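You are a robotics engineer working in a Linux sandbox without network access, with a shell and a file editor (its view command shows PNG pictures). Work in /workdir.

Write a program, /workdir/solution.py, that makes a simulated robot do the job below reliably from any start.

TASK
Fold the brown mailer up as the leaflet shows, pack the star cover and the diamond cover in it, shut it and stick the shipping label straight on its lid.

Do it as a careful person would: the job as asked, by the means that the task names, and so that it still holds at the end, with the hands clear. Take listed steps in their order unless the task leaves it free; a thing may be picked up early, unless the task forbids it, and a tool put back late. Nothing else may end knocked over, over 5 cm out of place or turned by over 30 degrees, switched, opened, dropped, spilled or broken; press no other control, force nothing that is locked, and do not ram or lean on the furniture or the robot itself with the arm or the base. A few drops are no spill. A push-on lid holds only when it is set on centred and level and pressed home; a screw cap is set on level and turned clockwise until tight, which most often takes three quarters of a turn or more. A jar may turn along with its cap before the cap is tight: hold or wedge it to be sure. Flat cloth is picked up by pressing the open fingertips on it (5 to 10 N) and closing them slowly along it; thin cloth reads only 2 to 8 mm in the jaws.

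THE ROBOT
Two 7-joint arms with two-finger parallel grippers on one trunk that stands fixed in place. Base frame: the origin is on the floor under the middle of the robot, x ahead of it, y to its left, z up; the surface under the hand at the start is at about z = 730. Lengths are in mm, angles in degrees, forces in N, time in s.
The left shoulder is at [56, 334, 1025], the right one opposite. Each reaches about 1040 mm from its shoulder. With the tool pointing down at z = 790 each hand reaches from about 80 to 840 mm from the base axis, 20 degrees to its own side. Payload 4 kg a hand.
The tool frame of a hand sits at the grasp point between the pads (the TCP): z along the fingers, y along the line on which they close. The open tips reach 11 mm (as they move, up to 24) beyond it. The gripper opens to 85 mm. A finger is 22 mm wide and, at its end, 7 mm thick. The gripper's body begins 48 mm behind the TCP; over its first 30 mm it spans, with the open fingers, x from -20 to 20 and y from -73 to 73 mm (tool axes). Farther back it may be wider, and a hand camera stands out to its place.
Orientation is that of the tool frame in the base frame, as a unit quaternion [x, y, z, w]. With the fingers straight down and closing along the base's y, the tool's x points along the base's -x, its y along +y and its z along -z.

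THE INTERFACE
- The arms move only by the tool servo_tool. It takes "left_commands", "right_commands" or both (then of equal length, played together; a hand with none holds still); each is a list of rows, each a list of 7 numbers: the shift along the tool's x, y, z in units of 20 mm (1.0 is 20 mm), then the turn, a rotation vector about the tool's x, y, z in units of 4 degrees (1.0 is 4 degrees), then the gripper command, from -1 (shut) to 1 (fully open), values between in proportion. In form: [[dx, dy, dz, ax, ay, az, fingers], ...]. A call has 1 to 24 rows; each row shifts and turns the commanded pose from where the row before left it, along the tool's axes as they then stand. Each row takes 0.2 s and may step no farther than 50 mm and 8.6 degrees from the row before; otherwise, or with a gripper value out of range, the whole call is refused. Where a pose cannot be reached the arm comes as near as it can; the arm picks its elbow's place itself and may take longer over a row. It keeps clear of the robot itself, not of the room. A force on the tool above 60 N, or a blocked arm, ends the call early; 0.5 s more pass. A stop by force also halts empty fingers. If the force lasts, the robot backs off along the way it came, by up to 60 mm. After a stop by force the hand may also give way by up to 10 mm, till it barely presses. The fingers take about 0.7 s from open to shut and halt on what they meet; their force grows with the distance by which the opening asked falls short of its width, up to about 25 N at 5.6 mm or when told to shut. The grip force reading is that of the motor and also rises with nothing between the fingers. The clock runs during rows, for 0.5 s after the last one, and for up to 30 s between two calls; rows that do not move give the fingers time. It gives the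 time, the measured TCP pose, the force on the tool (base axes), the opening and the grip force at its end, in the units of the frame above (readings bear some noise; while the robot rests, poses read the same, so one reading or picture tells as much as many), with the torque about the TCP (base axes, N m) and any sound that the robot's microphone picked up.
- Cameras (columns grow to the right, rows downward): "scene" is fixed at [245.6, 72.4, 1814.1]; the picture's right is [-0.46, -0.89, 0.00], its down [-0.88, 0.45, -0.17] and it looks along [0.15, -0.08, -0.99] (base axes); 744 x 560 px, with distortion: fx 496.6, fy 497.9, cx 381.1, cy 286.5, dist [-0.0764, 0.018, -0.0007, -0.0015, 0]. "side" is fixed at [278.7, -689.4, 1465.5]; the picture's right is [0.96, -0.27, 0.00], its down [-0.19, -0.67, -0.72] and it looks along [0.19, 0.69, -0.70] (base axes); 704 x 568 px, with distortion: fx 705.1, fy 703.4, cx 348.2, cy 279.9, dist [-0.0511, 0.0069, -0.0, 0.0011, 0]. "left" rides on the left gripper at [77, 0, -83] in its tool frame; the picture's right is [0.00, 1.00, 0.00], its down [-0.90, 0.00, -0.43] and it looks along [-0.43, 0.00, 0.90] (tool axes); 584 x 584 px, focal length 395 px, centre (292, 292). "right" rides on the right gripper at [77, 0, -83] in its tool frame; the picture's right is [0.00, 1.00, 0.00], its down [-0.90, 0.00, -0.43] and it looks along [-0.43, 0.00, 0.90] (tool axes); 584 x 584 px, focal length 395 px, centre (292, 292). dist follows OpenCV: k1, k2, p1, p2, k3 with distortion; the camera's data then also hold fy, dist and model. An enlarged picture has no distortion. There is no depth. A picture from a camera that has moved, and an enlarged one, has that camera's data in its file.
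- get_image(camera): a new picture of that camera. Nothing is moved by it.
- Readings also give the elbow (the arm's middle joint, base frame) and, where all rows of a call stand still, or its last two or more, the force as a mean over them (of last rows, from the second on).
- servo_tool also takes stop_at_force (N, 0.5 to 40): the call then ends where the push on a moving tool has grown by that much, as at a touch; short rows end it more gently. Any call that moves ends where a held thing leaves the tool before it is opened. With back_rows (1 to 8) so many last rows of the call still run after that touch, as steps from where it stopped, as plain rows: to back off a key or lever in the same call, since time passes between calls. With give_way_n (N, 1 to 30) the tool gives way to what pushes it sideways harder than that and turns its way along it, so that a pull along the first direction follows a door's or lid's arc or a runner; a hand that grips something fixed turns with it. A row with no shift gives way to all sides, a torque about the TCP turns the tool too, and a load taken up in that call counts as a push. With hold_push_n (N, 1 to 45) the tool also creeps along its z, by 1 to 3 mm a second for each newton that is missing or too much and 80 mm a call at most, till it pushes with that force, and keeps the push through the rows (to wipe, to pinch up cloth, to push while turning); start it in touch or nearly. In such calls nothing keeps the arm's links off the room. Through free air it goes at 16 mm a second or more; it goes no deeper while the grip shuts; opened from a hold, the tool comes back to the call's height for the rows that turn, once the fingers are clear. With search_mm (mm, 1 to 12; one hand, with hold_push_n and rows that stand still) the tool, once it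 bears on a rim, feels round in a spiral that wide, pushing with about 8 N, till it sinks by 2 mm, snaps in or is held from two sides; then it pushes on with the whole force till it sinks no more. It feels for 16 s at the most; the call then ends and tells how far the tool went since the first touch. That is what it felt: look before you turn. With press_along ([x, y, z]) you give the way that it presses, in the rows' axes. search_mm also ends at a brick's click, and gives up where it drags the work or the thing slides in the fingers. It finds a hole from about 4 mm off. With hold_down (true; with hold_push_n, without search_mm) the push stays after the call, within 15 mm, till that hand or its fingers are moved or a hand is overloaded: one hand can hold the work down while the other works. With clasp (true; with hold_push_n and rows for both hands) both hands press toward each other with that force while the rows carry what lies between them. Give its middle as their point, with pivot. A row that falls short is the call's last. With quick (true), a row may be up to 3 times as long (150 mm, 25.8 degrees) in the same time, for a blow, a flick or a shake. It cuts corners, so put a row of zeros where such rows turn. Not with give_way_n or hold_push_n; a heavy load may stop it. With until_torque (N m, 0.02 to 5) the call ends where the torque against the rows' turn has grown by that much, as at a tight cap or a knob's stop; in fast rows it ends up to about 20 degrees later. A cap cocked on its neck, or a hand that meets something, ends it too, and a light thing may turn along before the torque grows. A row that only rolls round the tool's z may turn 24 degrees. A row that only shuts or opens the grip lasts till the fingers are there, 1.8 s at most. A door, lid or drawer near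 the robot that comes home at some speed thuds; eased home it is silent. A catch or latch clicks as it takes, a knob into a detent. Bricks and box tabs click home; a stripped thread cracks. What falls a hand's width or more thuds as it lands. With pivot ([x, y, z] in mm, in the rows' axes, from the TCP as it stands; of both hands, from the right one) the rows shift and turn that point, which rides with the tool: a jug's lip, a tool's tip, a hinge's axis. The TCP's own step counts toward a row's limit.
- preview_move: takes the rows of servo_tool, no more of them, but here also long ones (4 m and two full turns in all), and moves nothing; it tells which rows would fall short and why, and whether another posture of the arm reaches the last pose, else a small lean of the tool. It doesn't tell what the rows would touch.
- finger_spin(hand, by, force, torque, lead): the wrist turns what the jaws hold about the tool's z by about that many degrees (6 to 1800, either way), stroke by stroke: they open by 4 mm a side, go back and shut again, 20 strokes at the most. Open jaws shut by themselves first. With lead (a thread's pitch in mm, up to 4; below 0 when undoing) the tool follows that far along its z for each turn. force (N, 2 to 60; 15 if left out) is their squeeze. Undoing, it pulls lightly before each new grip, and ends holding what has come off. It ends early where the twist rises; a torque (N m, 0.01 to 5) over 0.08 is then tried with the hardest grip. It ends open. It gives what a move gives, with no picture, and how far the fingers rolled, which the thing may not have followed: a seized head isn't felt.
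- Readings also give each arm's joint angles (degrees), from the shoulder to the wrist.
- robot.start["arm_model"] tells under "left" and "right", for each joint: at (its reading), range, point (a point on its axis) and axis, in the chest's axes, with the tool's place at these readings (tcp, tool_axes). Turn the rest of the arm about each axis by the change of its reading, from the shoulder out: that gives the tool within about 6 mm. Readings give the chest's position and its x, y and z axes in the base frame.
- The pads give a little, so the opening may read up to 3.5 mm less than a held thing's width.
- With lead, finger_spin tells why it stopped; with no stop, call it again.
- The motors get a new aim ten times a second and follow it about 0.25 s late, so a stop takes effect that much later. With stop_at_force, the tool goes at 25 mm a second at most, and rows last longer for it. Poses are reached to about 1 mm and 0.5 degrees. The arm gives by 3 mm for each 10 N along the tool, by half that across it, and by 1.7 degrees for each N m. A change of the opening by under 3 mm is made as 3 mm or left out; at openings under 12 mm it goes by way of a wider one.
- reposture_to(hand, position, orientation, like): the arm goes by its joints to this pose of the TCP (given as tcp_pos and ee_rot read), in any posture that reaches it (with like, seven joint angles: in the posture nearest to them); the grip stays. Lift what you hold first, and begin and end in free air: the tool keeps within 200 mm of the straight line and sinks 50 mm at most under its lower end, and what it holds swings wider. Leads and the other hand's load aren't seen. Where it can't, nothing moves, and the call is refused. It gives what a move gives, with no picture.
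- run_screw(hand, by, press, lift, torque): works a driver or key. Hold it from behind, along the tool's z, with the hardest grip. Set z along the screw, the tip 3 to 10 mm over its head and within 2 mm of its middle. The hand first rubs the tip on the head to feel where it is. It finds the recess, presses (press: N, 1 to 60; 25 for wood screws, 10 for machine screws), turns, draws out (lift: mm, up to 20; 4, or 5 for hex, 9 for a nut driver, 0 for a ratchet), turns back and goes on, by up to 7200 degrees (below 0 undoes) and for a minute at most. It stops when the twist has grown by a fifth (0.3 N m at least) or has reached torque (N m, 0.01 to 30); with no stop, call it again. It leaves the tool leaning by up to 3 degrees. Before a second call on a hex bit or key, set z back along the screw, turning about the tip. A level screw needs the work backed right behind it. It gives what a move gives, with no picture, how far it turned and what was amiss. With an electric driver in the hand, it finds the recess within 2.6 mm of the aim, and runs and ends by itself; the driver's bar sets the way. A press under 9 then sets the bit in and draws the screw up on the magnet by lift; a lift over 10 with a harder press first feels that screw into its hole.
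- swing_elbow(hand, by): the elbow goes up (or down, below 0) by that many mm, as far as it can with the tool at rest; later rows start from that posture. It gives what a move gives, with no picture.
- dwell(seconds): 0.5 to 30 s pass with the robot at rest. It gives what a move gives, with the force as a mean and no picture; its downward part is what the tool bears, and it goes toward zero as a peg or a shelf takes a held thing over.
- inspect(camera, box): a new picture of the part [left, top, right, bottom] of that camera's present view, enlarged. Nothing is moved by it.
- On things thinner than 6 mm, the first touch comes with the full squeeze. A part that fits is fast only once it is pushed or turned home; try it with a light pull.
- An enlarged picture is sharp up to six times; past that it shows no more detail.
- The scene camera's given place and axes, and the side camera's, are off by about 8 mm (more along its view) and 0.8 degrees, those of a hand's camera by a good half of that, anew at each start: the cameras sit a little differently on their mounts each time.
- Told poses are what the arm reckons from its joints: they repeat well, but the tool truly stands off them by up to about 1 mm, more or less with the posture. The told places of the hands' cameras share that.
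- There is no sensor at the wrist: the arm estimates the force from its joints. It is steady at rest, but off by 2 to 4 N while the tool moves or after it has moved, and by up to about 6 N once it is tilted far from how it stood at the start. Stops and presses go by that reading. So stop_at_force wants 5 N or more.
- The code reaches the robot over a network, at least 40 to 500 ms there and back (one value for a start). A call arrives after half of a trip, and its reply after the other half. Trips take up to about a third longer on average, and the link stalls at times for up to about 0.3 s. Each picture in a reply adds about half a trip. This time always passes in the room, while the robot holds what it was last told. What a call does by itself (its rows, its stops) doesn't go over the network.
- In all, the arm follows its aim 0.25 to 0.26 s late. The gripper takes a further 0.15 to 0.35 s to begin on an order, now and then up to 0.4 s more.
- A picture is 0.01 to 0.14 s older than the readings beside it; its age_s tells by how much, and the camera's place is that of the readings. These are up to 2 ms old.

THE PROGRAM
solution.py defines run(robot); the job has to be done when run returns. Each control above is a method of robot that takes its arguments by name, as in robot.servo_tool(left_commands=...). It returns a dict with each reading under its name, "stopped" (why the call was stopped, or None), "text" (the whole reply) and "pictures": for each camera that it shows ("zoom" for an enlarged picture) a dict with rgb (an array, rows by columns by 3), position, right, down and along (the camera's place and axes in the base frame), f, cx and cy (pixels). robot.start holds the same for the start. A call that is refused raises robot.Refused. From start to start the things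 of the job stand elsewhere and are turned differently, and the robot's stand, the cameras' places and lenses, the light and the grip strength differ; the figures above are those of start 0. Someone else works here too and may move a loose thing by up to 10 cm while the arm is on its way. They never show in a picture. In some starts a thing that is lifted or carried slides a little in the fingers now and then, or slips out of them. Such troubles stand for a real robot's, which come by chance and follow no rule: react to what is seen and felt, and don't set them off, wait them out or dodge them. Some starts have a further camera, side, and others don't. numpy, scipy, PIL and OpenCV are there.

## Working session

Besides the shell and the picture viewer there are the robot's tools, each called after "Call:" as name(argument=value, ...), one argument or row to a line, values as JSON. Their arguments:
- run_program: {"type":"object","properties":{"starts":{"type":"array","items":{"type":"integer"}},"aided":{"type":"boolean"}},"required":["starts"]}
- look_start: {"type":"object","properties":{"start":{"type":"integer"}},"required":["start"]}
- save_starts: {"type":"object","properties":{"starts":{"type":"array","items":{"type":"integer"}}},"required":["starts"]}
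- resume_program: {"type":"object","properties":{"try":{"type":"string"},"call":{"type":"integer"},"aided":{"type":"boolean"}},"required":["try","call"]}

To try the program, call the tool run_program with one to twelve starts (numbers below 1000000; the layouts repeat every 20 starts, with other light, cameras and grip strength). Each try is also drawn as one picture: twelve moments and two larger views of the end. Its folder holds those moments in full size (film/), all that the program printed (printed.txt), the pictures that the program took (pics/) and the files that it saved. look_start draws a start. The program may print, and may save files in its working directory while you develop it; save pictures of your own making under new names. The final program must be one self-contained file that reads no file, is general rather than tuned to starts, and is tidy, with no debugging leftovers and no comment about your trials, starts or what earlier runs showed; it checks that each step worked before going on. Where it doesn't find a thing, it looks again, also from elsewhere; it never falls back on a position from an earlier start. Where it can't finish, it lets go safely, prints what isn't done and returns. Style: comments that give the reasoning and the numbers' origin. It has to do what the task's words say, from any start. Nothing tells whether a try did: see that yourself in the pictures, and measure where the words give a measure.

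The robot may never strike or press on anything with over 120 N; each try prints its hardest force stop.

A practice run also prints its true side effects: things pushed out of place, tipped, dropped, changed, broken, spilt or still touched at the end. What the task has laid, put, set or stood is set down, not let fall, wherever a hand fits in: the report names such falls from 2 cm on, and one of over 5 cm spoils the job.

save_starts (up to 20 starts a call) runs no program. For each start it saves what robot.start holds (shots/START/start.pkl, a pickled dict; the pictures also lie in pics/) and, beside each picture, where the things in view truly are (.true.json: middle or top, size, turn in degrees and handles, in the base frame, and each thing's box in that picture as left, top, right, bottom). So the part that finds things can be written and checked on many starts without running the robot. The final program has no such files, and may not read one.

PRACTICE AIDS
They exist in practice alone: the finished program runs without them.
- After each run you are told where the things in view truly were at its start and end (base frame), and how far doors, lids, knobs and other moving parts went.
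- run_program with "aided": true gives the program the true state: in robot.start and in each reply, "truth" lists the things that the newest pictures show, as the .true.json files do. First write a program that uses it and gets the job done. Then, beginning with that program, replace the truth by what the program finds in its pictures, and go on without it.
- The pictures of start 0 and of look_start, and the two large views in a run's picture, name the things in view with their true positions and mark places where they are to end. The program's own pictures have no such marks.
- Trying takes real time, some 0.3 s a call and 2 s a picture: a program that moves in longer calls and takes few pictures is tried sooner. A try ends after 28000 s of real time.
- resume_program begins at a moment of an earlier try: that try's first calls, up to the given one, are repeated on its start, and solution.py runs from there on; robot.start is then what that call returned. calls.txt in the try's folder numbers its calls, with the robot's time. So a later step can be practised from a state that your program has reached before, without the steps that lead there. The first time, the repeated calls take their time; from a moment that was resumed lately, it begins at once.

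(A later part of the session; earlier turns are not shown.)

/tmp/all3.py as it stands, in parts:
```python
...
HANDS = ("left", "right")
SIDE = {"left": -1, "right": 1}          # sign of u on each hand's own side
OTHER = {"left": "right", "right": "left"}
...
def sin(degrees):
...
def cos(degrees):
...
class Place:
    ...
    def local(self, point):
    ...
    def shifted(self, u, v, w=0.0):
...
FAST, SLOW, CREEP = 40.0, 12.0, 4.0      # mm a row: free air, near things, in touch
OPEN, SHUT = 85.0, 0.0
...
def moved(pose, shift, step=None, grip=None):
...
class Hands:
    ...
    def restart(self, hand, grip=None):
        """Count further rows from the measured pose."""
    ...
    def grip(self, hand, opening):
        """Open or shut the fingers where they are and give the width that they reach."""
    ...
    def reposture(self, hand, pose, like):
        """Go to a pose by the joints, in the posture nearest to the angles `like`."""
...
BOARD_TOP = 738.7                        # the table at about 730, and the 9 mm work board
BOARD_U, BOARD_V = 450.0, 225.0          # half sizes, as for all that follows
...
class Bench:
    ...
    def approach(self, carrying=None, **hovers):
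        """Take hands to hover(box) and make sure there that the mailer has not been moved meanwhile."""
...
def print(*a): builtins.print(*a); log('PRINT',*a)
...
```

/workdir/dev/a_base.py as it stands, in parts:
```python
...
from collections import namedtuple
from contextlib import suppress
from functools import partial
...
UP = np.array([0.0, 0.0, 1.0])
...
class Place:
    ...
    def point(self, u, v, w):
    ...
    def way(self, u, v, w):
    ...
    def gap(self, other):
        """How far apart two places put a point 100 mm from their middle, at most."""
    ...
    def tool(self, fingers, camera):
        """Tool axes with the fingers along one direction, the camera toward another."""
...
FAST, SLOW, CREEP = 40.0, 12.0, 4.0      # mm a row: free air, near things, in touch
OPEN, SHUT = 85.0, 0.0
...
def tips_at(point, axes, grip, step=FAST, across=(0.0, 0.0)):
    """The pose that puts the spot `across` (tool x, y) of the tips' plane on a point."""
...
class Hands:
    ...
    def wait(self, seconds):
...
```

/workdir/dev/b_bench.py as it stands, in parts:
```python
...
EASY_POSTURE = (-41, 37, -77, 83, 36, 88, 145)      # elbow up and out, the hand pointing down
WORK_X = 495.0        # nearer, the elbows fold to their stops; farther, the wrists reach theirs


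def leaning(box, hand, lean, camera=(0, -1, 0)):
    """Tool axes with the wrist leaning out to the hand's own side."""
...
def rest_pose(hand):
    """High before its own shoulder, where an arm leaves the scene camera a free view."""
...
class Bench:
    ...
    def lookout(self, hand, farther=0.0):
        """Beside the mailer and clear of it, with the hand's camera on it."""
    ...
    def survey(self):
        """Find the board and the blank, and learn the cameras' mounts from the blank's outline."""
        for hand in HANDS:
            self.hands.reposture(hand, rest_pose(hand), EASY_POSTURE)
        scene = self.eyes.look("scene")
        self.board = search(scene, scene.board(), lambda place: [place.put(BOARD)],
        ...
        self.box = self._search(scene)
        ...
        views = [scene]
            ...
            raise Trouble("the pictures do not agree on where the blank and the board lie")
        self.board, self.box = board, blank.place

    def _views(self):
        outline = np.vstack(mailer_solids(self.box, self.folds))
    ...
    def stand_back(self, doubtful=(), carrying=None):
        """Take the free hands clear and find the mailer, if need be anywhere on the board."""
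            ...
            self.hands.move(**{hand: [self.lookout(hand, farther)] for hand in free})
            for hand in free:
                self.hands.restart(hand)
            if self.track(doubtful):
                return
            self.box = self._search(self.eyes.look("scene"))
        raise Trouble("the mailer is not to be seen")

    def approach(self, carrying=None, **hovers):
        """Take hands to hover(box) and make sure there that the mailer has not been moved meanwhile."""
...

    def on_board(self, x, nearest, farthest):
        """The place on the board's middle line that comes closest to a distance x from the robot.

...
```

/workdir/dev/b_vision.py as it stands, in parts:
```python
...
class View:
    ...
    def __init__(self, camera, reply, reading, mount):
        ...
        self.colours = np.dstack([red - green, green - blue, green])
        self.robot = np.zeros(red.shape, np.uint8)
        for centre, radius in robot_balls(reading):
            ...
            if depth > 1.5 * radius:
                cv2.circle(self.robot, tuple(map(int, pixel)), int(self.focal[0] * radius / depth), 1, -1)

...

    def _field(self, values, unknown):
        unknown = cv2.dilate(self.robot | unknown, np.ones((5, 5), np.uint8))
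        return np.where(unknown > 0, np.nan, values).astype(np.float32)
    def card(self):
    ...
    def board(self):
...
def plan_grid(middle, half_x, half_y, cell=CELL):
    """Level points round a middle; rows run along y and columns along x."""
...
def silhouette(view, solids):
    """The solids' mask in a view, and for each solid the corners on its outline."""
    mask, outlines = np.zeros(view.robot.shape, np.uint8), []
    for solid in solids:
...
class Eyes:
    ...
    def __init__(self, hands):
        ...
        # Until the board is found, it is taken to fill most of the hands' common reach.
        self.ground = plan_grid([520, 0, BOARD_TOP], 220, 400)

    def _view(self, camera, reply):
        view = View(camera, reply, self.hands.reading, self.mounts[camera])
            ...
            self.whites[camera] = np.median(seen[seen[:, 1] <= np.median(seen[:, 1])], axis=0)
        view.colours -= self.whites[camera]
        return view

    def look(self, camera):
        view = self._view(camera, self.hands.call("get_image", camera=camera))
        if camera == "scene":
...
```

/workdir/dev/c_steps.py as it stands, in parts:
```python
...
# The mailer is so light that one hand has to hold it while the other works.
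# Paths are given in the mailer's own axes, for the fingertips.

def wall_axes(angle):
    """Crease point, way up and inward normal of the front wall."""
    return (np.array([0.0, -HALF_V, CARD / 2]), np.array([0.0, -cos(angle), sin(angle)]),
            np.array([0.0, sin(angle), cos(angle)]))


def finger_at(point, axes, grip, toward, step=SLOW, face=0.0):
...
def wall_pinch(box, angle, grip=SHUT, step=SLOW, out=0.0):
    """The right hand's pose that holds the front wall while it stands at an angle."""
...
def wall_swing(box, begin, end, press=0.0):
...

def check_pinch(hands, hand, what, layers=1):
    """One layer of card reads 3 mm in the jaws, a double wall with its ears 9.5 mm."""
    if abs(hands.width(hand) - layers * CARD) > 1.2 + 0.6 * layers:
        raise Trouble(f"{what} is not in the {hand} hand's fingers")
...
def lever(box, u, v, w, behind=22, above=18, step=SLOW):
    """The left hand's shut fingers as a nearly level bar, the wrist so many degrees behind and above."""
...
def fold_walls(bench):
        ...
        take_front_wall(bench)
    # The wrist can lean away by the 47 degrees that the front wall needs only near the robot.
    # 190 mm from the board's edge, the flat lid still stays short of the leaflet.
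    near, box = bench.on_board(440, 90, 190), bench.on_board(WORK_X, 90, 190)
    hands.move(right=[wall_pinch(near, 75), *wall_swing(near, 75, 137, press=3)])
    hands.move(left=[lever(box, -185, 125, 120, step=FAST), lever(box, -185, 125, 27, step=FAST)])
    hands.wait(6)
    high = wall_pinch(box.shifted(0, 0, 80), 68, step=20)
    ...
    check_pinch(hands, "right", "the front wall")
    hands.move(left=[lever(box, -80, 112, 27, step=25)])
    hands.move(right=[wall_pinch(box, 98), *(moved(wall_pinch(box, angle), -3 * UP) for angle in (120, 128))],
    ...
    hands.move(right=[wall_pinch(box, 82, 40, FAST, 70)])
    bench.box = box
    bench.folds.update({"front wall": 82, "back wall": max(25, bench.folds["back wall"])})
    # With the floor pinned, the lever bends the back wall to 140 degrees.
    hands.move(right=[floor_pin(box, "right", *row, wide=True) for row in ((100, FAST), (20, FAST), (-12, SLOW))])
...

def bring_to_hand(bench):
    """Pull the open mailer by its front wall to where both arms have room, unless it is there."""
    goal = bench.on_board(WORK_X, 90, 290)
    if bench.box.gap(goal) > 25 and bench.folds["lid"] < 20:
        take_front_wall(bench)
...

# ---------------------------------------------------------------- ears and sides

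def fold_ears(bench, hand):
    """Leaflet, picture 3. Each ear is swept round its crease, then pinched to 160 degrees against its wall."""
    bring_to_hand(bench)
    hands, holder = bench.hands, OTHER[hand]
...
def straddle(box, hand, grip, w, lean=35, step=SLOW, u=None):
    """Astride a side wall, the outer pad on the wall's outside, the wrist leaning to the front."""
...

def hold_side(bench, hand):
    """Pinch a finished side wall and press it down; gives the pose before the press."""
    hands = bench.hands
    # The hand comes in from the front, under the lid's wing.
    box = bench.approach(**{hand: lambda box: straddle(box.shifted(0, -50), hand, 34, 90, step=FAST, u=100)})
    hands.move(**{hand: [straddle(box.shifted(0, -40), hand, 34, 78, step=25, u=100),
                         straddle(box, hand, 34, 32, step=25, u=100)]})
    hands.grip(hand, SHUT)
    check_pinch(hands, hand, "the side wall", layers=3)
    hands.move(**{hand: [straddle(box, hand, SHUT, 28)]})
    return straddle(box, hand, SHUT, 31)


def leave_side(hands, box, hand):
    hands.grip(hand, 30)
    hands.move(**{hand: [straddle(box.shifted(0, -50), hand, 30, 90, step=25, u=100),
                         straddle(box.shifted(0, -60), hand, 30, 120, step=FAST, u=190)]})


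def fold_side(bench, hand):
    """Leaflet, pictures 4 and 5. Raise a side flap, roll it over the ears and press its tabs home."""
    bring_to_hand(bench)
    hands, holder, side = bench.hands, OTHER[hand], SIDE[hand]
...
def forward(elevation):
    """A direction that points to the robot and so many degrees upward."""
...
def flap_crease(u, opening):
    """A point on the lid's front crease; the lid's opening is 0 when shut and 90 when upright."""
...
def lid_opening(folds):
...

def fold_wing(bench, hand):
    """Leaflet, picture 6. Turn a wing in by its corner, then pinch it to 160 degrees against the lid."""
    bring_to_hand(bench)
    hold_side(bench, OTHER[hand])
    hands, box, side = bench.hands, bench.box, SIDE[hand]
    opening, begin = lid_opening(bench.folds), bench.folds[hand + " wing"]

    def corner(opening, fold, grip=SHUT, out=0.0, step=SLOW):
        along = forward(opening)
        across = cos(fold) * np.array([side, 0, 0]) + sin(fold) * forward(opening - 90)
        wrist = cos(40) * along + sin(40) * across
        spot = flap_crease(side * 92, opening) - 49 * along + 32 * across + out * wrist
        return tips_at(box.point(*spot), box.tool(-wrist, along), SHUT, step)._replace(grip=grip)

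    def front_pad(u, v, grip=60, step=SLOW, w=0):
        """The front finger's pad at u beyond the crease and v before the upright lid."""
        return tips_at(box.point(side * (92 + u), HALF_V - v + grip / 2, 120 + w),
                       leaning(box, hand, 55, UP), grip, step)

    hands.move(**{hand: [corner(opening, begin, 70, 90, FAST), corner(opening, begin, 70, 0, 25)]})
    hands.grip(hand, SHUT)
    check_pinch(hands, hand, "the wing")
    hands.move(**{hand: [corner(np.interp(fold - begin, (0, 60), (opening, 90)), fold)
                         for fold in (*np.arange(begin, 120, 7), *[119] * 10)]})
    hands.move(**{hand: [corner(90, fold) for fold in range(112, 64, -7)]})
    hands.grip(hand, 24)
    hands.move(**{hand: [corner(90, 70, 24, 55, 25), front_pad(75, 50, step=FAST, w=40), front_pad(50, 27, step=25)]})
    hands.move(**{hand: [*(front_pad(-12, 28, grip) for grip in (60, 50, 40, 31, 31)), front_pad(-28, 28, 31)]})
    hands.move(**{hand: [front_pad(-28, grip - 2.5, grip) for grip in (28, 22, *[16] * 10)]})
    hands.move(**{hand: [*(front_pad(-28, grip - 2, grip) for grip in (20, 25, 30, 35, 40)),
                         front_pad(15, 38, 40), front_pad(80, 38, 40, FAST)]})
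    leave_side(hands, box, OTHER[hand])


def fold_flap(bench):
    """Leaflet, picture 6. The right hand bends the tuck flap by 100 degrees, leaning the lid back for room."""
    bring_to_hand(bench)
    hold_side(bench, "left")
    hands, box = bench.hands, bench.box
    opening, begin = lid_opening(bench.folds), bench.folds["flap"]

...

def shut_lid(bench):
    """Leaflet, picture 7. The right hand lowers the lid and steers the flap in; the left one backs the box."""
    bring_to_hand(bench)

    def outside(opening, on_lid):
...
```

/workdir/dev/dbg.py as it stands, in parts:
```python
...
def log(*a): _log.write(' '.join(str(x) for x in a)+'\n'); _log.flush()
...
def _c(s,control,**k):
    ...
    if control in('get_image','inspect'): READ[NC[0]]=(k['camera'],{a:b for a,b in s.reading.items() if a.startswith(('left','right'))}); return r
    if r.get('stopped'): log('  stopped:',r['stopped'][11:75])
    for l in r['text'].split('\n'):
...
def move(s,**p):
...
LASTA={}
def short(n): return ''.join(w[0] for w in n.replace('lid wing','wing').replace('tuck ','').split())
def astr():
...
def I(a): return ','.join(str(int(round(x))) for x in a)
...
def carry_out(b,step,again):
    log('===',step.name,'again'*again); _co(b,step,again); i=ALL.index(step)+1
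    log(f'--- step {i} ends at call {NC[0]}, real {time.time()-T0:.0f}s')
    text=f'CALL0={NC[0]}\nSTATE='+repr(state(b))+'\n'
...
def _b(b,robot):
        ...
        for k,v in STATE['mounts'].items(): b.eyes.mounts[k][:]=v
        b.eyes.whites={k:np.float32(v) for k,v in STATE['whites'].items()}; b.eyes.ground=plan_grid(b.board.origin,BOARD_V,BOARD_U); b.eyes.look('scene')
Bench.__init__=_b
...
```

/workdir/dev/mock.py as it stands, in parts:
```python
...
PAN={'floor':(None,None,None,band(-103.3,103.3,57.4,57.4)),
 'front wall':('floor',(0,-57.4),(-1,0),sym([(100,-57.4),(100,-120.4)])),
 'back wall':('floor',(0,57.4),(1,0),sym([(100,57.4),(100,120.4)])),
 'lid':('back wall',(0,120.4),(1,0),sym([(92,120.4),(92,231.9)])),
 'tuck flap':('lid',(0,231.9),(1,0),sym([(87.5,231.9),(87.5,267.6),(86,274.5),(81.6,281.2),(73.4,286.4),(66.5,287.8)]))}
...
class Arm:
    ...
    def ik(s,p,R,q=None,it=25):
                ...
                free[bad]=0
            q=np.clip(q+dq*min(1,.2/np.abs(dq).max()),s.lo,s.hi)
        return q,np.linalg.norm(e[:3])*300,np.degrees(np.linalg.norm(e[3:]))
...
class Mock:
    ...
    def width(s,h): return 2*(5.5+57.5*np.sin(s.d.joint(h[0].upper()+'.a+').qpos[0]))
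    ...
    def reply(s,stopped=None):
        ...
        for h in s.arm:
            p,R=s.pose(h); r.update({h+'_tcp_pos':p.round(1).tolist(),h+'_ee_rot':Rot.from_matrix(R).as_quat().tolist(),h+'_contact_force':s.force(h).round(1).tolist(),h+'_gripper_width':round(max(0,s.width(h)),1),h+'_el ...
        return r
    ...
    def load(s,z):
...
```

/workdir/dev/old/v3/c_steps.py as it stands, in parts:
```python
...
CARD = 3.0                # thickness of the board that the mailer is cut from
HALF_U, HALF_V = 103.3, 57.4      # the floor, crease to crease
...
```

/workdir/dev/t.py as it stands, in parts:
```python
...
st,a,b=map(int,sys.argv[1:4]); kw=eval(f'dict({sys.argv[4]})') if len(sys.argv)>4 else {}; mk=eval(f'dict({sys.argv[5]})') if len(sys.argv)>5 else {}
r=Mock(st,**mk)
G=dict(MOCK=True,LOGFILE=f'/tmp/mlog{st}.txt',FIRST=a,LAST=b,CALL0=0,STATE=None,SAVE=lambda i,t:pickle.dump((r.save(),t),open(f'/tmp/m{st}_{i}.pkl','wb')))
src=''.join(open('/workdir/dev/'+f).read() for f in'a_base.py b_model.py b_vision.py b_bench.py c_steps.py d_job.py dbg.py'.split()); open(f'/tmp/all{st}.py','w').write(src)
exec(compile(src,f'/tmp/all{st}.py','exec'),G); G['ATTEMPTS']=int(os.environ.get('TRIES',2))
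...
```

```bash
cd /workdir/dev; python3 - <<'EOF'
s=open('c_steps.py').read()
s=s.replace('''def check_pinch(hands, hand, what, layers=1):
    """One layer of card reads 3 mm in the jaws, a double wall with its ears 9.5 mm."""
    if abs(hands.width(hand) - layers * CARD) > 1.2 + 0.6 * layers:''','''def check_pinch(hands, hand, what, layers=1):
    """One layer of card reads 3 mm in the jaws, a double wall with its ears 9.5 mm."""
    if not -2.3 < hands.width(hand) - layers * CARD < 4:''')
s=s.replace('''    hands.move(right=[wall_pinch(near, 75), *wall_swing(near, 75, 137, press=3)])
''','''    hands.move(right=[wall_pinch(near, 75), *wall_swing(near, 75, 137, press=3)])
    bench.box, bench.folds["front wall"] = box, 82
''')
s=s.replace('''    bench.box = box
    bench.folds.update({"front wall": 82, "back wall": max(25, bench.folds["back wall"])})
''','')
s=s.replace('''def hold_side(bench, hand):
    """Pinch a finished side wall and press it down; gives the pose before the press."""
    hands = bench.hands
    # The hand comes in from the front, under the lid's wing.
    box = bench.approach(**{hand: lambda box: straddle(box.shifted(0, -50), hand, 34, 90, step=FAST, u=100)})
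    hands.move(**{hand: [straddle(box.shifted(0, -40), hand, 34, 78, step=25, u=100),
                         straddle(box, hand, 34, 32, step=25, u=100)]})
    hands.grip(hand, SHUT)
    check_pinch(hands, hand, "the side wall", layers=3)
    hands.move(**{hand: [straddle(box, hand, SHUT, 28)]})
    return straddle(box, hand, SHUT, 31)


def leave_side(hands, box, hand):
    hands.grip(hand, 30)
    hands.move(**{hand: [straddle(box.shifted(0, -50), hand, 30, 90, step=25, u=100),
                         straddle(box.shifted(0, -60), hand, 30, 120, step=FAST, u=190)]})
''','''def hold_side(bench, hand, lean=35):
    """Pinch a finished side wall and press it down; gives the pose before the press."""
    hands = bench.hands
    # The hand comes in from the front, under the lid's wing.
    box = bench.approach(**{hand: lambda box: straddle(box.shifted(0, -50), hand, 34, 90, lean, FAST, 100)})
    hands.move(**{hand: [straddle(box.shifted(0, -40), hand, 34, 78, lean, 25, 100),
                         straddle(box, hand, 34, 32, lean, 25, 100)]})
    hands.grip(hand, SHUT)
    check_pinch(hands, hand, "the side wall", layers=3)
    hands.move(**{hand: [straddle(box, hand, SHUT, 28, lean)]})
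    return straddle(box, hand, SHUT, 31, lean)


def leave_side(hands, box, hand):
    hands.grip(hand, 30)
    hands.move(**{hand: [moved(hands.told[hand], box.axes @ shift, step) for shift, step in (
        ((0, -50, 62), 25), ((SIDE[hand] * 90, -60, 92), FAST))]})
''')
s=s.replace("    hold_side(bench, OTHER[hand])\n","    # The holding wrist leans far forward, because the other one swings across above it.\n    hold_side(bench, OTHER[hand], lean=43)\n").replace("wrist = cos(40) * along + sin(40) * across","wrist = cos(35) * along + sin(35) * across")
open('c_steps.py','w').write(s)
s=open('dbg.py').read()
s=s.replace(".replace('tuck ','').split())",".replace('tuck ','').replace('flap','t f').split())")
open('dbg.py','w').write(s)
s=open('mock.py').read()
s=s.replace(".2/np.abs(dq).max()",".2/(1e-9+np.abs(dq).max())")
open('mock.py','w').write(s)
EOF
cat > mw.sh <<'EOF'
#!/bin/bash
# warnings of mock logs
for s in "$@"; do echo "## $s"; awk '/^\[/{t=$1" "$3} /PRINT/{print substr($0,1,130)} /WARN/{print t,substr($0,12,150)} /touch.*(cover|feeder|leaflet|board|table|plate|mast|\/[LR]\.)/{if(t!~/pack_cover|approach/){o="";for(i=2;i<=NF;i++)if($i~/cover|feeder|leaflet|board|table|plate|mast|star|diamond|\/[LR]\./)o=o" "$i;print t,o}}' /tmp/mlog$s.txt; done
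EOF
chmod +x mw.sh; time (echo 2 4 7 12 5 0 | xargs -n1 -P2 -I{} true; for s in 2 4 7 12 5 0; do echo $s; done | OMP_NUM_THREADS=1 xargs -P2 -I{} python3 t.py {} 0 12 >/dev/null); ./mw.sh 2 4 7 12 5 0
```

```text
## 2
[27 approach:4 {'right SHORT': '2mm 0deg q=[ -9.  20. -51. 145.  -3.   0.  56.]'}
[33 raise_front_wall:20 {'HANDS CLOSE': (16, 'L.cam', 'R.coupler+')}
[90 fold_ears:10  Rblo/feeder:30
[130 fold_side:25 {'ARMS CLOSE': 70}
[150 fold_wing:23 {'ARMS CLOSE': 52}
[151 fold_wing:25 {'ARMS CLOSE': 62}
[158 leave_side:2 {'right SHORT': '9mm 2deg q=[ 66.  24.  35. 145. -32. -22. 175.]'}
[159 stand_back:4 {'right SHORT': '7mm 1deg q=[ 46.  20.  18. 145. -31. -23. 175.]'}
[181 leave_side:2 {'left SHORT': '8mm 2deg q=[ 67.  24.  35. 145. -32. -22. 175.]'}
[182 stand_back:4 {'left SHORT': '6mm 1deg q=[ 48.  20.  18. 145. -31. -23. 175.]'}
PRINT The mailer is folded, packed, shut and labelled.
## 4
[33 raise_front_wall:20 {'HANDS CLOSE': (16, 'L.cam', 'R.coupler+')}
PRINT Trying to fold the front and back walls: the front wall is not in the right hand's fingers
[50 fold_walls:11 {'right SHORT': '54mm 11deg q=[  -9.  107. -114.   81. -113. -117.  175.]'}
[53 fold_walls:16 {'right SHORT': '12mm 2deg q=[  -8.  103. -116.   96. -101. -117.  175.]'}
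PRINT Trying to fold the front and back walls: the front wall is not in the right hand's fingers
PRINT Not done: fold the front and back walls, fold the left ears, fold the right ears, fold the right side, fold the left side, f
## 7
[33 raise_front_wall:20 {'HANDS CLOSE': (16, 'L.cam', 'R.coupler+')}
[35 fold_walls:11 {'right SHORT': '5mm 1deg q=[ 24.  87. -27.  17.   1. 117.  55.]'}
[36 fold_walls:13  Lblo/star cover:56
[38 fold_walls:16  Lblo/star cover:16
PRINT Trying to fold the front and back walls: the front wall is not in the right hand's fingers
[39 let_go:7 {'left SHORT': '26mm 5deg q=[ -14.   93. -107.    2.   40.  117.  105.]'}
[50 fold_walls:11 {'right SHORT': '5mm 1deg q=[ 24.  87. -26.  17.   1. 117.  55.]'}
PRINT Trying to fold the front and back walls: the front wall is not in the right hand's fingers
[54 let_go:7 {'left SHORT': '26mm 5deg q=[ -14.   93. -107.    2.   40.  117.  105.]'}
PRINT Not done: fold the front and back walls, fold the left ears, fold the right ears, fold the right side, fold the left side, f
## 12
[33 raise_front_wall:20 {'HANDS CLOSE': (16, 'L.cam', 'R.coupler+')}
PRINT Trying to fold the front and back walls: the front wall is not in the right hand's fingers
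[50 fold_walls:11 {'right SHORT': '55mm 11deg q=[  18.  108. -129.   60.  -98. -117.  175.]'}
[53 fold_walls:16 {'right SHORT': '5mm 1deg q=[  21.  102. -122.   74.  -85. -116.  175.]'}
PRINT Trying to fold the front and back walls: the front wall is not in the right hand's fingers
PRINT Not done: fold the front and back walls, fold the left ears, fold the right ears, fold the right side, fold the left side, f
## 5
[72 raise_front_wall:20 {'HANDS CLOSE': (16, 'L.cam', 'R.coupler+')}
PRINT Trying to fold the front and back walls: the front wall is not in the right hand's fingers
PRINT Trying to fold the front and back walls: the front wall stands at 72 degrees
PRINT Not done: fold the front and back walls, fold the left ears, fold the right ears, fold the right side, fold the left side, f
## 0
[50 raise_front_wall:20 {'HANDS CLOSE': (16, 'L.cam', 'R.coupler+')}
PRINT Trying to fold the front and back walls: the front wall is not in the right hand's fingers
[67 fold_walls:11 {'right SHORT': '50mm 10deg q=[  12.  108. -125.   65. -103. -117.  175.]'}
[70 fold_walls:16 {'right SHORT': '10mm 2deg q=[  14.  103. -122.   78.  -91. -117.  175.]'}
PRINT Trying to fold the front and back walls: the front wall is not in the right hand's fingers
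PRINT Not done: fold the front and back walls, fold the left ears, fold the right ears, fold the right side, fold the left side, fxargs: warning: options --max-args and --replace/-I/-i are mutually exclusive, ignoring previous --max-args value

real	1m55.968s
user	3m45.998s
sys	0m0.640s
```

```bash
cd /workdir/dev; python3 - <<'EOF'
import pickle
for s in(0,4,12):
    R,T=pickle.load(open(f'../runs/042_start{s}/looks.pkl','rb'))
    for k in(3,5,9,12,15): print(s,k,[round(x) for x in R[k][1]['left_joint angles']],[round(x) for x in R[k][1]['right_joint angles']])
EOF
grep -B1 -m1 PRINT /tmp/mlog{4,12}.txt | cut -c1-150
```

```text
0 3 [-44, 36, -78, 88, 36, 84, 144] [-44, 36, -77, 88, 35, 84, 145]
0 5 [-17, 38, -69, 103, 38, 67, 116] [-17, 37, -68, 103, 38, 66, 116]
0 9 [10, 32, -18, 86, 10, 64, -30] [10, 32, -18, 86, 11, 63, -30]
0 12 [-50, 57, -67, 112, 9, 36, 82] [-51, 57, -67, 112, 10, 37, 82]
0 15 [-64, 70, -73, 107, 9, 48, 91] [-64, 69, -72, 106, 8, 49, 93]
4 3 [-44, 36, -77, 88, 35, 84, 145] [-44, 36, -78, 89, 35, 84, 145]
4 5 [11, 48, -60, 78, 41, 77, 108] [-43, 40, -73, 103, 41, 69, 138]
4 9 [27, 47, -17, 57, 12, 77, -41] [-12, 34, -22, 85, 13, 65, -12]
4 12 [-26, 60, -66, 104, 20, 27, 58] [-62, 62, -64, 93, 10, 61, 96]
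4 15 [-42, 73, -76, 106, 20, 31, 70] [-68, 71, -66, 80, 6, 77, 104]
12 3 [-43, 36, -77, 88, 35, 84, 145] [-44, 36, -78, 89, 35, 84, 145]
12 5 [-38, 29, -78, 118, 34, 60, 123] [-2, 35, -66, 104, 36, 65, 104]
12 9 [-2, 23, -22, 102, 10, 57, -24] [22, 30, -16, 90, 9, 62, -41]
12 12 [-66, 55, -67, 118, 6, 42, 94] [-43, 53, -68, 124, 10, 21, 72]
12 15 [-77, 66, -69, 109, 5, 58, 103] [-62, 68, -75, 123, 12, 31, 83]
/tmp/mlog4.txt-[38 56s] fold_walls:16 r:d0,0,0 F0,0,0 w0.5 fw=57 M=(491,-146,806)-91t15 
/tmp/mlog4.txt:PRINT Trying to fold the front and back walls: the front wall is not in the right hand's fingers
--
/tmp/mlog12.txt-[38 56s] fold_walls:16 r:d0,0,0 F0,0,0 w0.5 fw=57 M=(444,72,806)-90t15 
/tmp/mlog12.txt:PRINT Trying to fold the front and back walls: the front wall is not in the right hand's fingers
```

```bash
cd /workdir/dev; python3 - <<'EOF'
s=open('c_steps.py').read()
s=s.replace('''    hands.move(**{hand: [moved(hands.told[hand], box.axes @ shift, step) for shift, step in (
        ((0, -50, 62), 25), ((SIDE[hand] * 90, -60, 92), FAST))]})
''','''    hands.move(**{hand: [moved(hands.told[hand], box.axes @ [0, -45, 62], 25)]})
''')
s=s.replace("lever(box, -185, 125, 27, step=FAST)])","lever(box, -185, 125, 44, step=FAST)])")
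s=s.replace("hands.move(left=[lever(box, -80, 112, 27, step=25)])","hands.move(left=[lever(box, -125, 116, 41, step=25), lever(box, -80, 112, 27, step=25)])")
s=s.replace('''    near, box = bench.on_board(440, 90, 190), bench.on_board(WORK_X, 90, 190)
''','''    near, box = bench.on_board(440, -40, 190), bench.on_board(WORK_X, -40, 190)
''')
s=s.replace('''    goal = bench.on_board(WORK_X, 90, 290)
''','''    # It goes as far left as it can, to keep the right hand off the feeder.
    goal = bench.on_board(WORK_X, 400, 290)
''')
open('c_steps.py','w').write(s)
s=open('b_bench.py').read()
a=s.index("    def on_board")
s=s[:a]+'''    def on_board(self, x, y, farthest):
        """The free place for the mailer that is nearest to (x, y).

        It lies from 90 mm to `farthest` behind the board's near edge; sideways,
        the covers and the feeder leave the flat blank 14 mm of play.
        """
        edge = self.board.shifted(0, -BOARD_V)
        u, v, _ = edge.local([x, y, BOARD_TOP])
        return edge.shifted(np.clip(u, -14, 14), np.clip(v, 90, farthest))
'''
s=s.replace('''            for hand in free:
                self.hands.restart(hand)
''','''            for hand in free:
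                self.hands.restart(hand)
                if self.hands.reading[hand + "_joint angles"][5] < 0:
                    # The wrist has bent through straight; that way round it would soon meet its stops.
                    self.hands.move(**{hand: [self.lookout(hand, 140)]})
                    self.hands.reposture(hand, rest_pose(hand), EASY_POSTURE)
                    self.hands.move(**{hand: [self.lookout(hand, 140), self.lookout(hand, farther)]})
''')
open('b_bench.py','w').write(s)
s=open('mock.py').read()
s=s.replace("round(max(0,s.width(h)),1),h+'_elbow'","round(max(2.7*any(s.gn[a][:5]==h[0].upper()+'.pad' and s.gn[b] in PAN for c in s.d.contact.geom for a,b in(c,c[::-1])),s.width(h)),1),h+'_elbow'")
open('mock.py','w').write(s)
s=open('dbg.py').read()
s=s.replace("""real {time.time()-T0:.0f}s')""","""real {time.time()-T0:.0f}s q',*[I(b.hands.reading[h+'_joint angles']) for h in HANDS])""")
s=s.replace("    if r.get('stopped'): log","    if control=='reposture_to': log('  reposture',NC[0],k['hand'])\n    if r.get('stopped'): log")
open('dbg.py','w').write(s)
EOF
sed -i 's|/WARN/{|/WARN/\&\&!/L.cam., .R.coupler/{|; s|/PRINT/{|/reposture/\&\&$2>2{print} /PRINT/{|' mw.sh
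for s in 2 4 7 12 5 0; do echo $s; done | OMP_NUM_THREADS=1 xargs -P2 -I{} python3 t.py {} 0 12 >/dev/null; ./mw.sh 2 4 7 12 5 0; grep -h -e --- /tmp/mlog12.txt
```

```text
## 2
[27 approach:4 {'right SHORT': '2mm 0deg q=[ -9.  20. -51. 145.  -3.   0.  56.]'}
[150 fold_wing:23 {'ARMS CLOSE': 34}
[151 fold_wing:25 {'ARMS CLOSE': 43}
[173 fold_wing:23 {'ARMS CLOSE': 34}
[174 fold_wing:25 {'ARMS CLOSE': 43}
[195 fold_flap:16 {'ARMS CLOSE': 90}
[197 fold_flap:18 {'ARMS CLOSE': 90}
PRINT The mailer is folded, packed, shut and labelled.
## 4
[106 approach:4 {'right SHORT': '5mm 1deg q=[ 27.  23.  13. 145.  -9. -21. 175.]'}
[110 hold_side:5 {'right SHORT': '2mm 0deg q=[ 24.  26.  10. 145.  -9. -25. 175.]'}
[127 approach:4 {'right SHORT': '26mm 5deg q=[ 31.  26.  14. 145. -12. -27. 175.]'}
[131 hold_side:5 {'right SHORT': '3mm 0deg q=[ 18.  44.   3. 145. -10. -51. 175.]'}
[132 hold_side:7 {'right SHORT': '3mm 0deg q=[ 18.  44.   3. 145. -10. -51. 175.]'}
[133 hold_side:9 {'right SHORT': '4mm 1deg q=[ 18.  45.   2. 145. -10. -52. 175.]'}
[137 fold_wing:23 {'ARMS CLOSE': 87}
[138 fold_wing:25 {'ARMS CLOSE': 95}
[144 leave_side:1 {'right SHORT': '4mm 1deg q=[ 18.  45.   2. 145. -10. -52. 175.]'}
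[145 leave_side:2 {'right SHORT': '24mm 4deg q=[ 30.  26.  14. 145. -12. -28. 175.]'}
[146 stand_back:4 {'right SHORT': '10mm 2deg q=[-13.  25. -21. 145.  -6. -25. 175.]'}
[182 fold_flap:16 {'ARMS CLOSE': 106}
[184 fold_flap:18 {'ARMS CLOSE': 106}
PRINT The mailer is folded, packed, shut and labelled.
## 7
[35 fold_walls:11 {'right SHORT': '5mm 1deg q=[ 24.  87. -27.  17.   1. 117.  55.]'}
PRINT Trying to fold the front and back walls: the front wall stands at 15 degrees
[76 fold_walls:11 {'right SHORT': '5mm 1deg q=[ 24.  87. -27.  17.   1. 117.  55.]'}
PRINT Trying to fold the front and back walls: the front wall stands at 16 degrees
PRINT Not done: fold the front and back walls, fold the left ears, fold the right ears, fold the right side, fold the left side, f
## 12
[147 fold_wing:20 {'left SHORT': '5mm 1deg q=[-16.  74. -43.  20.   2. 117.  72.]'}
[150 fold_wing:23 {'ARMS CLOSE': 18}
[151 fold_wing:25 {'ARMS CLOSE': 18}
[163 approach:4 {'left SHORT': '10mm 2deg q=[ 51.  30.  18. 145. -32. -32. 175.]'}
[167 hold_side:5 {'left SHORT': '6mm 1deg q=[ 45.  33.  11. 145. -32. -37. 175.]'}
[173 fold_wing:23 {'ARMS CLOSE': 84}
[174 fold_wing:25 {'ARMS CLOSE': 94}
[181 leave_side:2 {'left SHORT': '7mm 1deg q=[ 50.  30.  17. 145. -32. -32. 175.]'}
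[182 stand_back:4 {'left SHORT': '3mm 1deg q=[ 12.  26. -13. 145. -26. -30. 175.]'}
PRINT The mailer is folded, packed, shut and labelled.
## 5
[166 approach:4 {'right SHORT': '21mm 4deg q=[ 36.  27.  15. 145. -16. -29. 175.]'}
[170 hold_side:5 {'right SHORT': '6mm 1deg q=[ 24.  40.   4. 145. -15. -47. 175.]'}
[176 fold_wing:23 {'ARMS CLOSE': 90}
[177 fold_wing:25 {'ARMS CLOSE': 98}
[184 leave_side:2 {'right SHORT': '19mm 3deg q=[ 35.  27.  14. 145. -16. -30. 175.]'}
[185 stand_back:4 {'right SHORT': '8mm 1deg q=[ -6.  25. -19. 145. -11. -27. 175.]'}
PRINT The mailer is folded, packed, shut and labelled.
## 0
[167 fold_wing:23 {'ARMS CLOSE': 27}
[168 fold_wing:25 {'ARMS CLOSE': 37}
[190 fold_wing:23 {'ARMS CLOSE': 38}
[191 fold_wing:25 {'ARMS CLOSE': 46}
[212 fold_flap:16 {'ARMS CLOSE': 94}
[214 fold_flap:18 {'ARMS CLOSE': 94}
PRINT The mailer is folded, packed, shut and labelled.
--- step 1 ends at call 21, real 5s q -77,66,-69,110,5,57,103 -62,68,-75,123,12,32,84
--- step 2 ends at call 52, real 25s q -69,66,-66,103,1,57,104 -58,67,-70,113,4,38,92
--- step 3 ends at call 81, real 32s q -65,69,-66,91,3,65,102 -49,63,-64,106,-8,39,100
--- step 4 ends at call 97, real 39s q -64,66,-62,91,-1,65,106 -49,64,-65,105,-5,39,98
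--- step 5 ends at call 118, real 45s q -65,69,-66,90,4,65,102 -52,72,-74,105,13,40,81
--- step 6 ends at call 139, real 50s q -67,75,-75,90,13,66,93 -49,64,-64,105,-6,39,99
--- step 7 ends at call 162, real 56s q -63,66,-60,90,-2,65,107 -49,64,-64,105,-6,39,99
--- step 8 ends at call 185, real 63s q -59,59,-48,92,-15,66,119 -34,48,-34,106,-44,51,133
--- step 9 ends at call 205, real 67s q -60,60,-51,92,-12,66,117 -31,46,-29,107,-48,53,136
--- step 10 ends at call 224, real 69s q -62,63,-56,91,-7,65,111 -31,46,-28,106,-48,53,136
--- step 11 ends at call 243, real 72s q -65,68,-64,91,2,64,104 -31,46,-28,106,-48,53,136
--- step 12 ends at call 261, real 80s q -65,68,-65,91,2,65,103 -33,48,-32,106,-46,52,134
```

```bash
cd /workdir/dev; python3 - <<'EOF'
s=open('b_vision.py').read()
s=s.replace("self.robot = np.zeros(red.shape, np.uint8)","self.ignored = np.zeros(red.shape, np.uint8)").replace("cv2.circle(self.robot,","cv2.circle(self.ignored,").replace("self.robot | unknown","self.ignored | unknown").replace("view.robot","view.ignored")
s=s.replace('''    def _field(self''','''    def ignore_before(self, left, right):
        """Leave out what is seen on the robot's side of a line."""
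        (x0, y0), (x1, y1) = (np.ogrid[:self.ignored.shape[0], :self.ignored.shape[1]][::-1], self.centre)
        normal = np.cross(right - self.position, left - self.position) @ self.axes
        self.ignored |= (x0 - x1) * normal[0] + (y0 - y1) * normal[1] + self.focal[0] * normal[2] < 0

    def _field(self''').replace('''        (x0, y0), (x1, y1) = (np.ogrid[:self.ignored.shape[0], :self.ignored.shape[1]][::-1], self.centre)
''','''        rows, columns = np.indices(self.ignored.shape) - self.centre[::-1, None, None]
''').replace("(x0 - x1) * normal[0] + (y0 - y1) * normal[1]","columns * normal[0] + rows * normal[1]")
s=s.replace('''        self.ground = plan_grid([520, 0, BOARD_TOP], 220, 400)
''','''        self.ground = plan_grid([520, 0, BOARD_TOP], 220, 400)
        self.brink = None
''').replace('''        view.colours -= self.whites[camera]
''','''        view.colours -= self.whites[camera]
        if self.brink:
            # The floor that shows past the table's edge has the colour of card.
            view.ignore_before(*self.brink)
''')
open('b_vision.py','w').write(s)
s=open('b_bench.py').read()
s=s.replace("        self.board, self.box = board, blank.place\n","        self.board, self.box = board, blank.place\n        self.eyes.brink = [board.point(u, -BOARD_V, 0) for u in (-BOARD_U, BOARD_U)]\n")
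s=s.replace("WORK_X = 495.0        # nearer, the elbows fold to their stops; farther, the wrists reach theirs\n","")
s=s.replace('''    def on_board(self, x, y, farthest):
        """The free place for the mailer that is nearest to (x, y).

        It lies from 90 mm to `farthest` behind the board's near edge; sideways,
        the covers and the feeder leave the flat blank 14 mm of play.
''','''    def on_board(self, x, y=1000.0, farthest=300.0):
        """The free place for the mailer that is nearest to (x, y).

        It lies from 90 mm to `farthest` behind the board's near edge. Sideways
        the flat blank has 14 mm of play between covers and feeder; without a y
        it goes left, which keeps the right hand off the feeder.
''')
open('b_bench.py','w').write(s)
s=open('dbg.py').read()
s=s.replace("b.eyes.look('scene')","b.eyes.brink=[b.board.point(u,-BOARD_V,0) for u in(-450,450)]; b.eyes.look('scene')")
open('dbg.py','w').write(s)
s=open('c_steps.py').read()
s=s.replace('''for the fingertips.

def wall_axes''','''for the fingertips.

# Where the mailer is worked on (x of its middle). Hands that lean toward the
# robot need it far enough for their elbows, hands that lean away need it near.
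FRONT_WALL_X, SIDES_X, LID_X = 440.0, 505.0, 485.0


def wall_axes''')
s=s.replace('''    # The wrist can lean away by the 47 degrees that the front wall needs only near the robot.
''','').replace("bench.on_board(440, -40, 190), bench.on_board(WORK_X, -40, 190)","bench.on_board(FRONT_WALL_X, -40, farthest=190), bench.on_board(SIDES_X, farthest=190)")
a=s.index("def bring_to_hand");b=s.index("# ---------------------------------------------------------------- ears and sides")
s=s[:a]+'''def front_hold(box, hand, angle, grip=SHUT, step=SLOW, out=0.0):
    """Pinching the front wall with the wrist far out to the hand's own side, out of the other's way."""
    crease, up, _ = wall_axes(angle)
    wrist = cos(50) * up + [SIDE[hand] * sin(50), 0, 0]
    return tips_at(box.point(*(crease + [SIDE[hand] * 30, 0, 0] + 43 * up + out * wrist)),
                   box.tool(-wrist, up), grip, step)


@contextmanager
def held_at(bench, hand, x):
    """One hand takes the open mailer by its front wall, pulls it to its place and holds it there."""
    hands, angle = bench.hands, bench.folds["front wall"]
    box = bench.approach(**{hand: lambda box: front_hold(box.shifted(0, -15, 20), hand, angle, 30, FAST, 90)})
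    hands.move(**{hand: [front_hold(box, hand, angle, 30, FAST, 60), front_hold(box, hand, angle, 30, 25)]})
    hands.grip(hand, SHUT)
    check_pinch(hands, hand, "the front wall")
    box = bench.box = bench.on_board(x)
    hands.move(**{hand: [front_hold(box, hand, angle), front_hold(box.shifted(0, 0, -2), hand, angle)]})
    yield box
    hands.move(**{hand: [front_hold(box, hand, angle), *[front_hold(box, hand, angle, 20)] * 3,
                         front_hold(box, hand, angle, 20, FAST, 80)]})


def bring_to(bench, x):
    if bench.box.gap(bench.on_board(x)) > 20:
        with held_at(bench, "right", x):
            pass
        bench.stand_back()


'''+s[b:]
s=s.replace('''against its wall."""
    bring_to_hand(bench)''','''against its wall."""
    bring_to(bench, SIDES_X)''').replace('''tabs home."""
    bring_to_hand(bench)''','''tabs home."""
    bring_to(bench, SIDES_X)''')
a=s.index("def hold_side");b=s.index("def fold_side")
s=s[:a]+'''def hold_side(bench, hand):
    """Pinch a finished side wall and press it down; gives the pose before the press."""
    hands = bench.hands
    box = bench.approach(**{hand: lambda box: straddle(box.shifted(0, -20), hand, 34, 100, step=FAST, u=100)})
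    hands.move(**{hand: [straddle(box.shifted(0, -10), hand, 34, 75, step=25, u=100),
                         straddle(box, hand, 34, 32, step=25, u=100)]})
    hands.grip(hand, SHUT)
    check_pinch(hands, hand, "the side wall", layers=3)
    hands.move(**{hand: [straddle(box, hand, SHUT, 28)]})
    return straddle(box, hand, SHUT, 31)


'''+s[b:]
a=s.index("def fold_wing");b=s.index("def shut_lid")
s=s[:a]+'''def fold_wing(bench, hand):
    """Leaflet, picture 6. Turn a wing in by its corner, then pinch it to 160 degrees against the lid."""
    hands, side = bench.hands, SIDE[hand]

    def corner(opening, fold, grip=SHUT, out=0.0, step=SLOW):
        along = forward(opening)
        across = cos(fold) * np.array([side, 0, 0]) + sin(fold) * forward(opening - 90)
        wrist = cos(40) * along + sin(40) * across
        spot = flap_crease(side * 92, opening) - 49 * along + 32 * across + out * wrist
        return tips_at(box.point(*spot), box.tool(-wrist, along), SHUT, step)._replace(grip=grip)

    def front_pad(u, v, grip=60, step=SLOW, w=0):
        """The front finger's pad at u beyond the crease and v before the upright lid."""
        return tips_at(box.point(side * (92 + u), HALF_V - v + grip / 2, 120 + w),
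                       leaning(box, hand, 55, UP), grip, step)

    with held_at(bench, OTHER[hand], LID_X) as box:
        opening, begin = lid_opening(bench.folds), bench.folds[hand + " wing"]
        hands.move(**{hand: [corner(opening, begin, 70, 70, FAST), corner(opening, begin, 70, 0, 25)]})
        hands.grip(hand, SHUT)
        check_pinch(hands, hand, "the wing")
        hands.move(**{hand: [corner(np.interp(fold - begin, (0, 60), (opening, 90)), fold)
                             for fold in (*np.arange(begin, 120, 7), *[119] * 10)]})
        hands.move(**{hand: [corner(90, fold) for fold in range(112, 64, -7)]})
        hands.grip(hand, 24)
        hands.move(**{hand: [corner(90, 70, 24, 55, 25), front_pad(75, 50, step=FAST, w=40),
                             front_pad(50, 27, step=25)]})
        hands.move(**{hand: [*(front_pad(-12, 28, grip) for grip in (60, 50, 40, 31, 31)), front_pad(-28, 28, 31)]})
        hands.move(**{hand: [front_pad(-28, grip - 2.5, grip) for grip in (28, 22, *[16] * 10)]})
        hands.move(**{hand: [*(front_pad(-28, grip - 2, grip) for grip in (20, 25, 30, 35, 40)),
                             front_pad(15, 38, 40), front_pad(80, 38, 40, FAST)]})


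def fold_flap(bench):
    """Leaflet, picture 6. The right hand bends the tuck flap by 100 degrees, leaning the lid back for room."""
    def pinch(opening, fold, tips=18, grip=SHUT, step=SLOW):
        along = forward(opening - fold)
        return tips_at(box.point(*(flap_crease(55, opening) + tips * along)),
                       box.tool(-along, (-1, 0, 0)), SHUT, step)._replace(grip=grip)

    hands = bench.hands
    with held_at(bench, "left", LID_X) as box:
        begin = lid_opening(bench.folds), bench.folds["flap"]
        above = pinch(*begin, 75, OPEN, FAST)
        hands.move(right=[moved(above, box.axes @ [110, -20, 0]), above, pinch(*begin, 18, OPEN, 25)])
        hands.grip("right", SHUT)
        check_pinch(hands, "right", "the tuck flap")
        hands.move(right=[pinch(*angles) for angles in np.linspace(begin, (128, 102), 11)])
        hands.wait(6)
        hands.move(right=[pinch(*angles) for angles in np.linspace((128, 102), (110, 56), 6)])
        hands.grip("right", 30)
        clear = pinch(110, 56, 75, 30, 25)
        hands.move(right=[clear, moved(clear, box.axes @ [150, -40, 0], FAST)])


'''+s[b:]
s=s.replace('''backs the box."""
    bring_to_hand(bench)''','''backs the box."""
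    if lid_opening(bench.folds) > 80:
        bring_to(bench, LID_X)''').replace("    bring_to_hand(bench)","    bring_to(bench, LID_X)")
open('c_steps.py','w').write(s)
s=open('a_base.py').read()
s=s.replace("import suppress","import contextmanager, suppress")
open('a_base.py','w').write(s)
EOF
for s in 2 4 7 12; do echo $s; done | OMP_NUM_THREADS=1 xargs -P2 -I{} python3 t.py {} 0 12 >/dev/null; ./mw.sh 2 4 7 12; sed -n '/=== fold the right wing/,/=== pack/p' /tmp/mlog4.txt | grep -B1 touch | cut -c1-150 | grep -v '^--'
```

```text
## 2
[27 approach:4 {'right SHORT': '2mm 0deg q=[ -9.  20. -51. 145.  -3.   0.  56.]'}
[53 approach:4 {'right SHORT': '3mm 1deg q=[-46.  55. -67. 145.  19.  -4.  76.]'}
[264 stand_back:4 {'right SHORT': '72mm 14deg q=[-53.  82. -61.   8.  10. 117. 115.]'}
[269 stand_back:4 {'right SHORT': '8mm 2deg q=[-44.  81. -61.  13.   5. 117. 106.]', 'left SHORT': '36mm 7deg q=[-46.  79. -64.  10.   7. 117. 106.]'}
PRINT Trying to shut the lid: the mailer is not to be seen
[274 let_go:7 {'left SHORT': '63mm 12deg q=[-50.  76. -66.  10.   8. 117. 105.]'}
[275 stand_back:4 {'left SHORT': '80mm 14deg q=[ -48.   87. -143.    2.   93.  117.  115.]'}
[280 stand_back:4 {'left SHORT': '9mm 3deg q=[-37.  88. -95.   2.  41. 117. 108.]', 'right SHORT': '71mm 13deg q=[ -47.   87. -119.    2.   68.  117.  115.]'}
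[285 stand_back:4 {'right SHORT': '15mm 3deg q=[-36.  87. -95.   2.  40. 117. 107.]', 'left SHORT': '16mm 3deg q=[-44.  82. -62.  11.   7. 117. 107.]'}
[290 stand_back:4 {'left SHORT': '100mm 19deg q=[ -52.   81. -101.    2.   48.  117.  112.]'}
PRINT Trying to shut the lid: the mailer is not to be seen
[295 let_go:7 {'left SHORT': '133mm 24deg q=[ -54.   78. -135.    2.   80.  117.  111.]'}
PRINT Not done: shut the lid
## 4
PRINT The mailer is folded, packed, shut and labelled.
## 7
[35 fold_walls:10 {'right SHORT': '5mm 1deg q=[ 24.  87. -27.  17.   1. 117.  55.]'}
PRINT The mailer is folded, packed, shut and labelled.
## 12
PRINT The mailer is folded, packed, shut and labelled.
[161 277s] fold_wing:24 r:d0,0,0 F0,0,0 w24.0 rw=68 
      touch Rpad-/rlw:0
[163 285s] fold_wing:27 l:d0,4,2 F0,9,5 w2.7 r:d0,-3,0 F1,-8,0 w31.8 rw=128 M=(466,-148,741)-90 
      touch Rfin-/rlw:7 Rpad+/lid:9
[164 288s] fold_wing:28 l:d0,3,3 F0,7,6 w2.7 r:d0,-3,1 F1,-8,1 w17.7 rw=146 M=(466,-149,741)-90t1 
      touch Rfin-/rlw:10 Rpad+/lid:13 Rpad-/rlw:5
[165 290s] fold_wing:29 r:d0,0,0 F0,0,0 w40.0 rw=84 M=(465,-153,740)-91 
      touch Rfin-/rlw:6 Rpad+/lid:5 Rpad-/rlw:3
[179 302s] fold_flap:12 r:d0,0,0 F0,0,-1 w2.7 M=(465,-153,741)-91 
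      touch Rpad+/tf:13 Rpad-/tf:13
[180 305s] fold_flap:14 r:d0,0,3 F-1,-1,7 w2.7 l=-32 tf=98 M=(466,-153,740)-91 
      touch Rlin+/tf:19 Rlin-/tf:19
[183 314s] fold_flap:17 r:d0,0,0 F0,0,0 w30.0 M=(465,-152,740)-91 
      touch Rpad+/tf:1 Rpad-/tf:1
```

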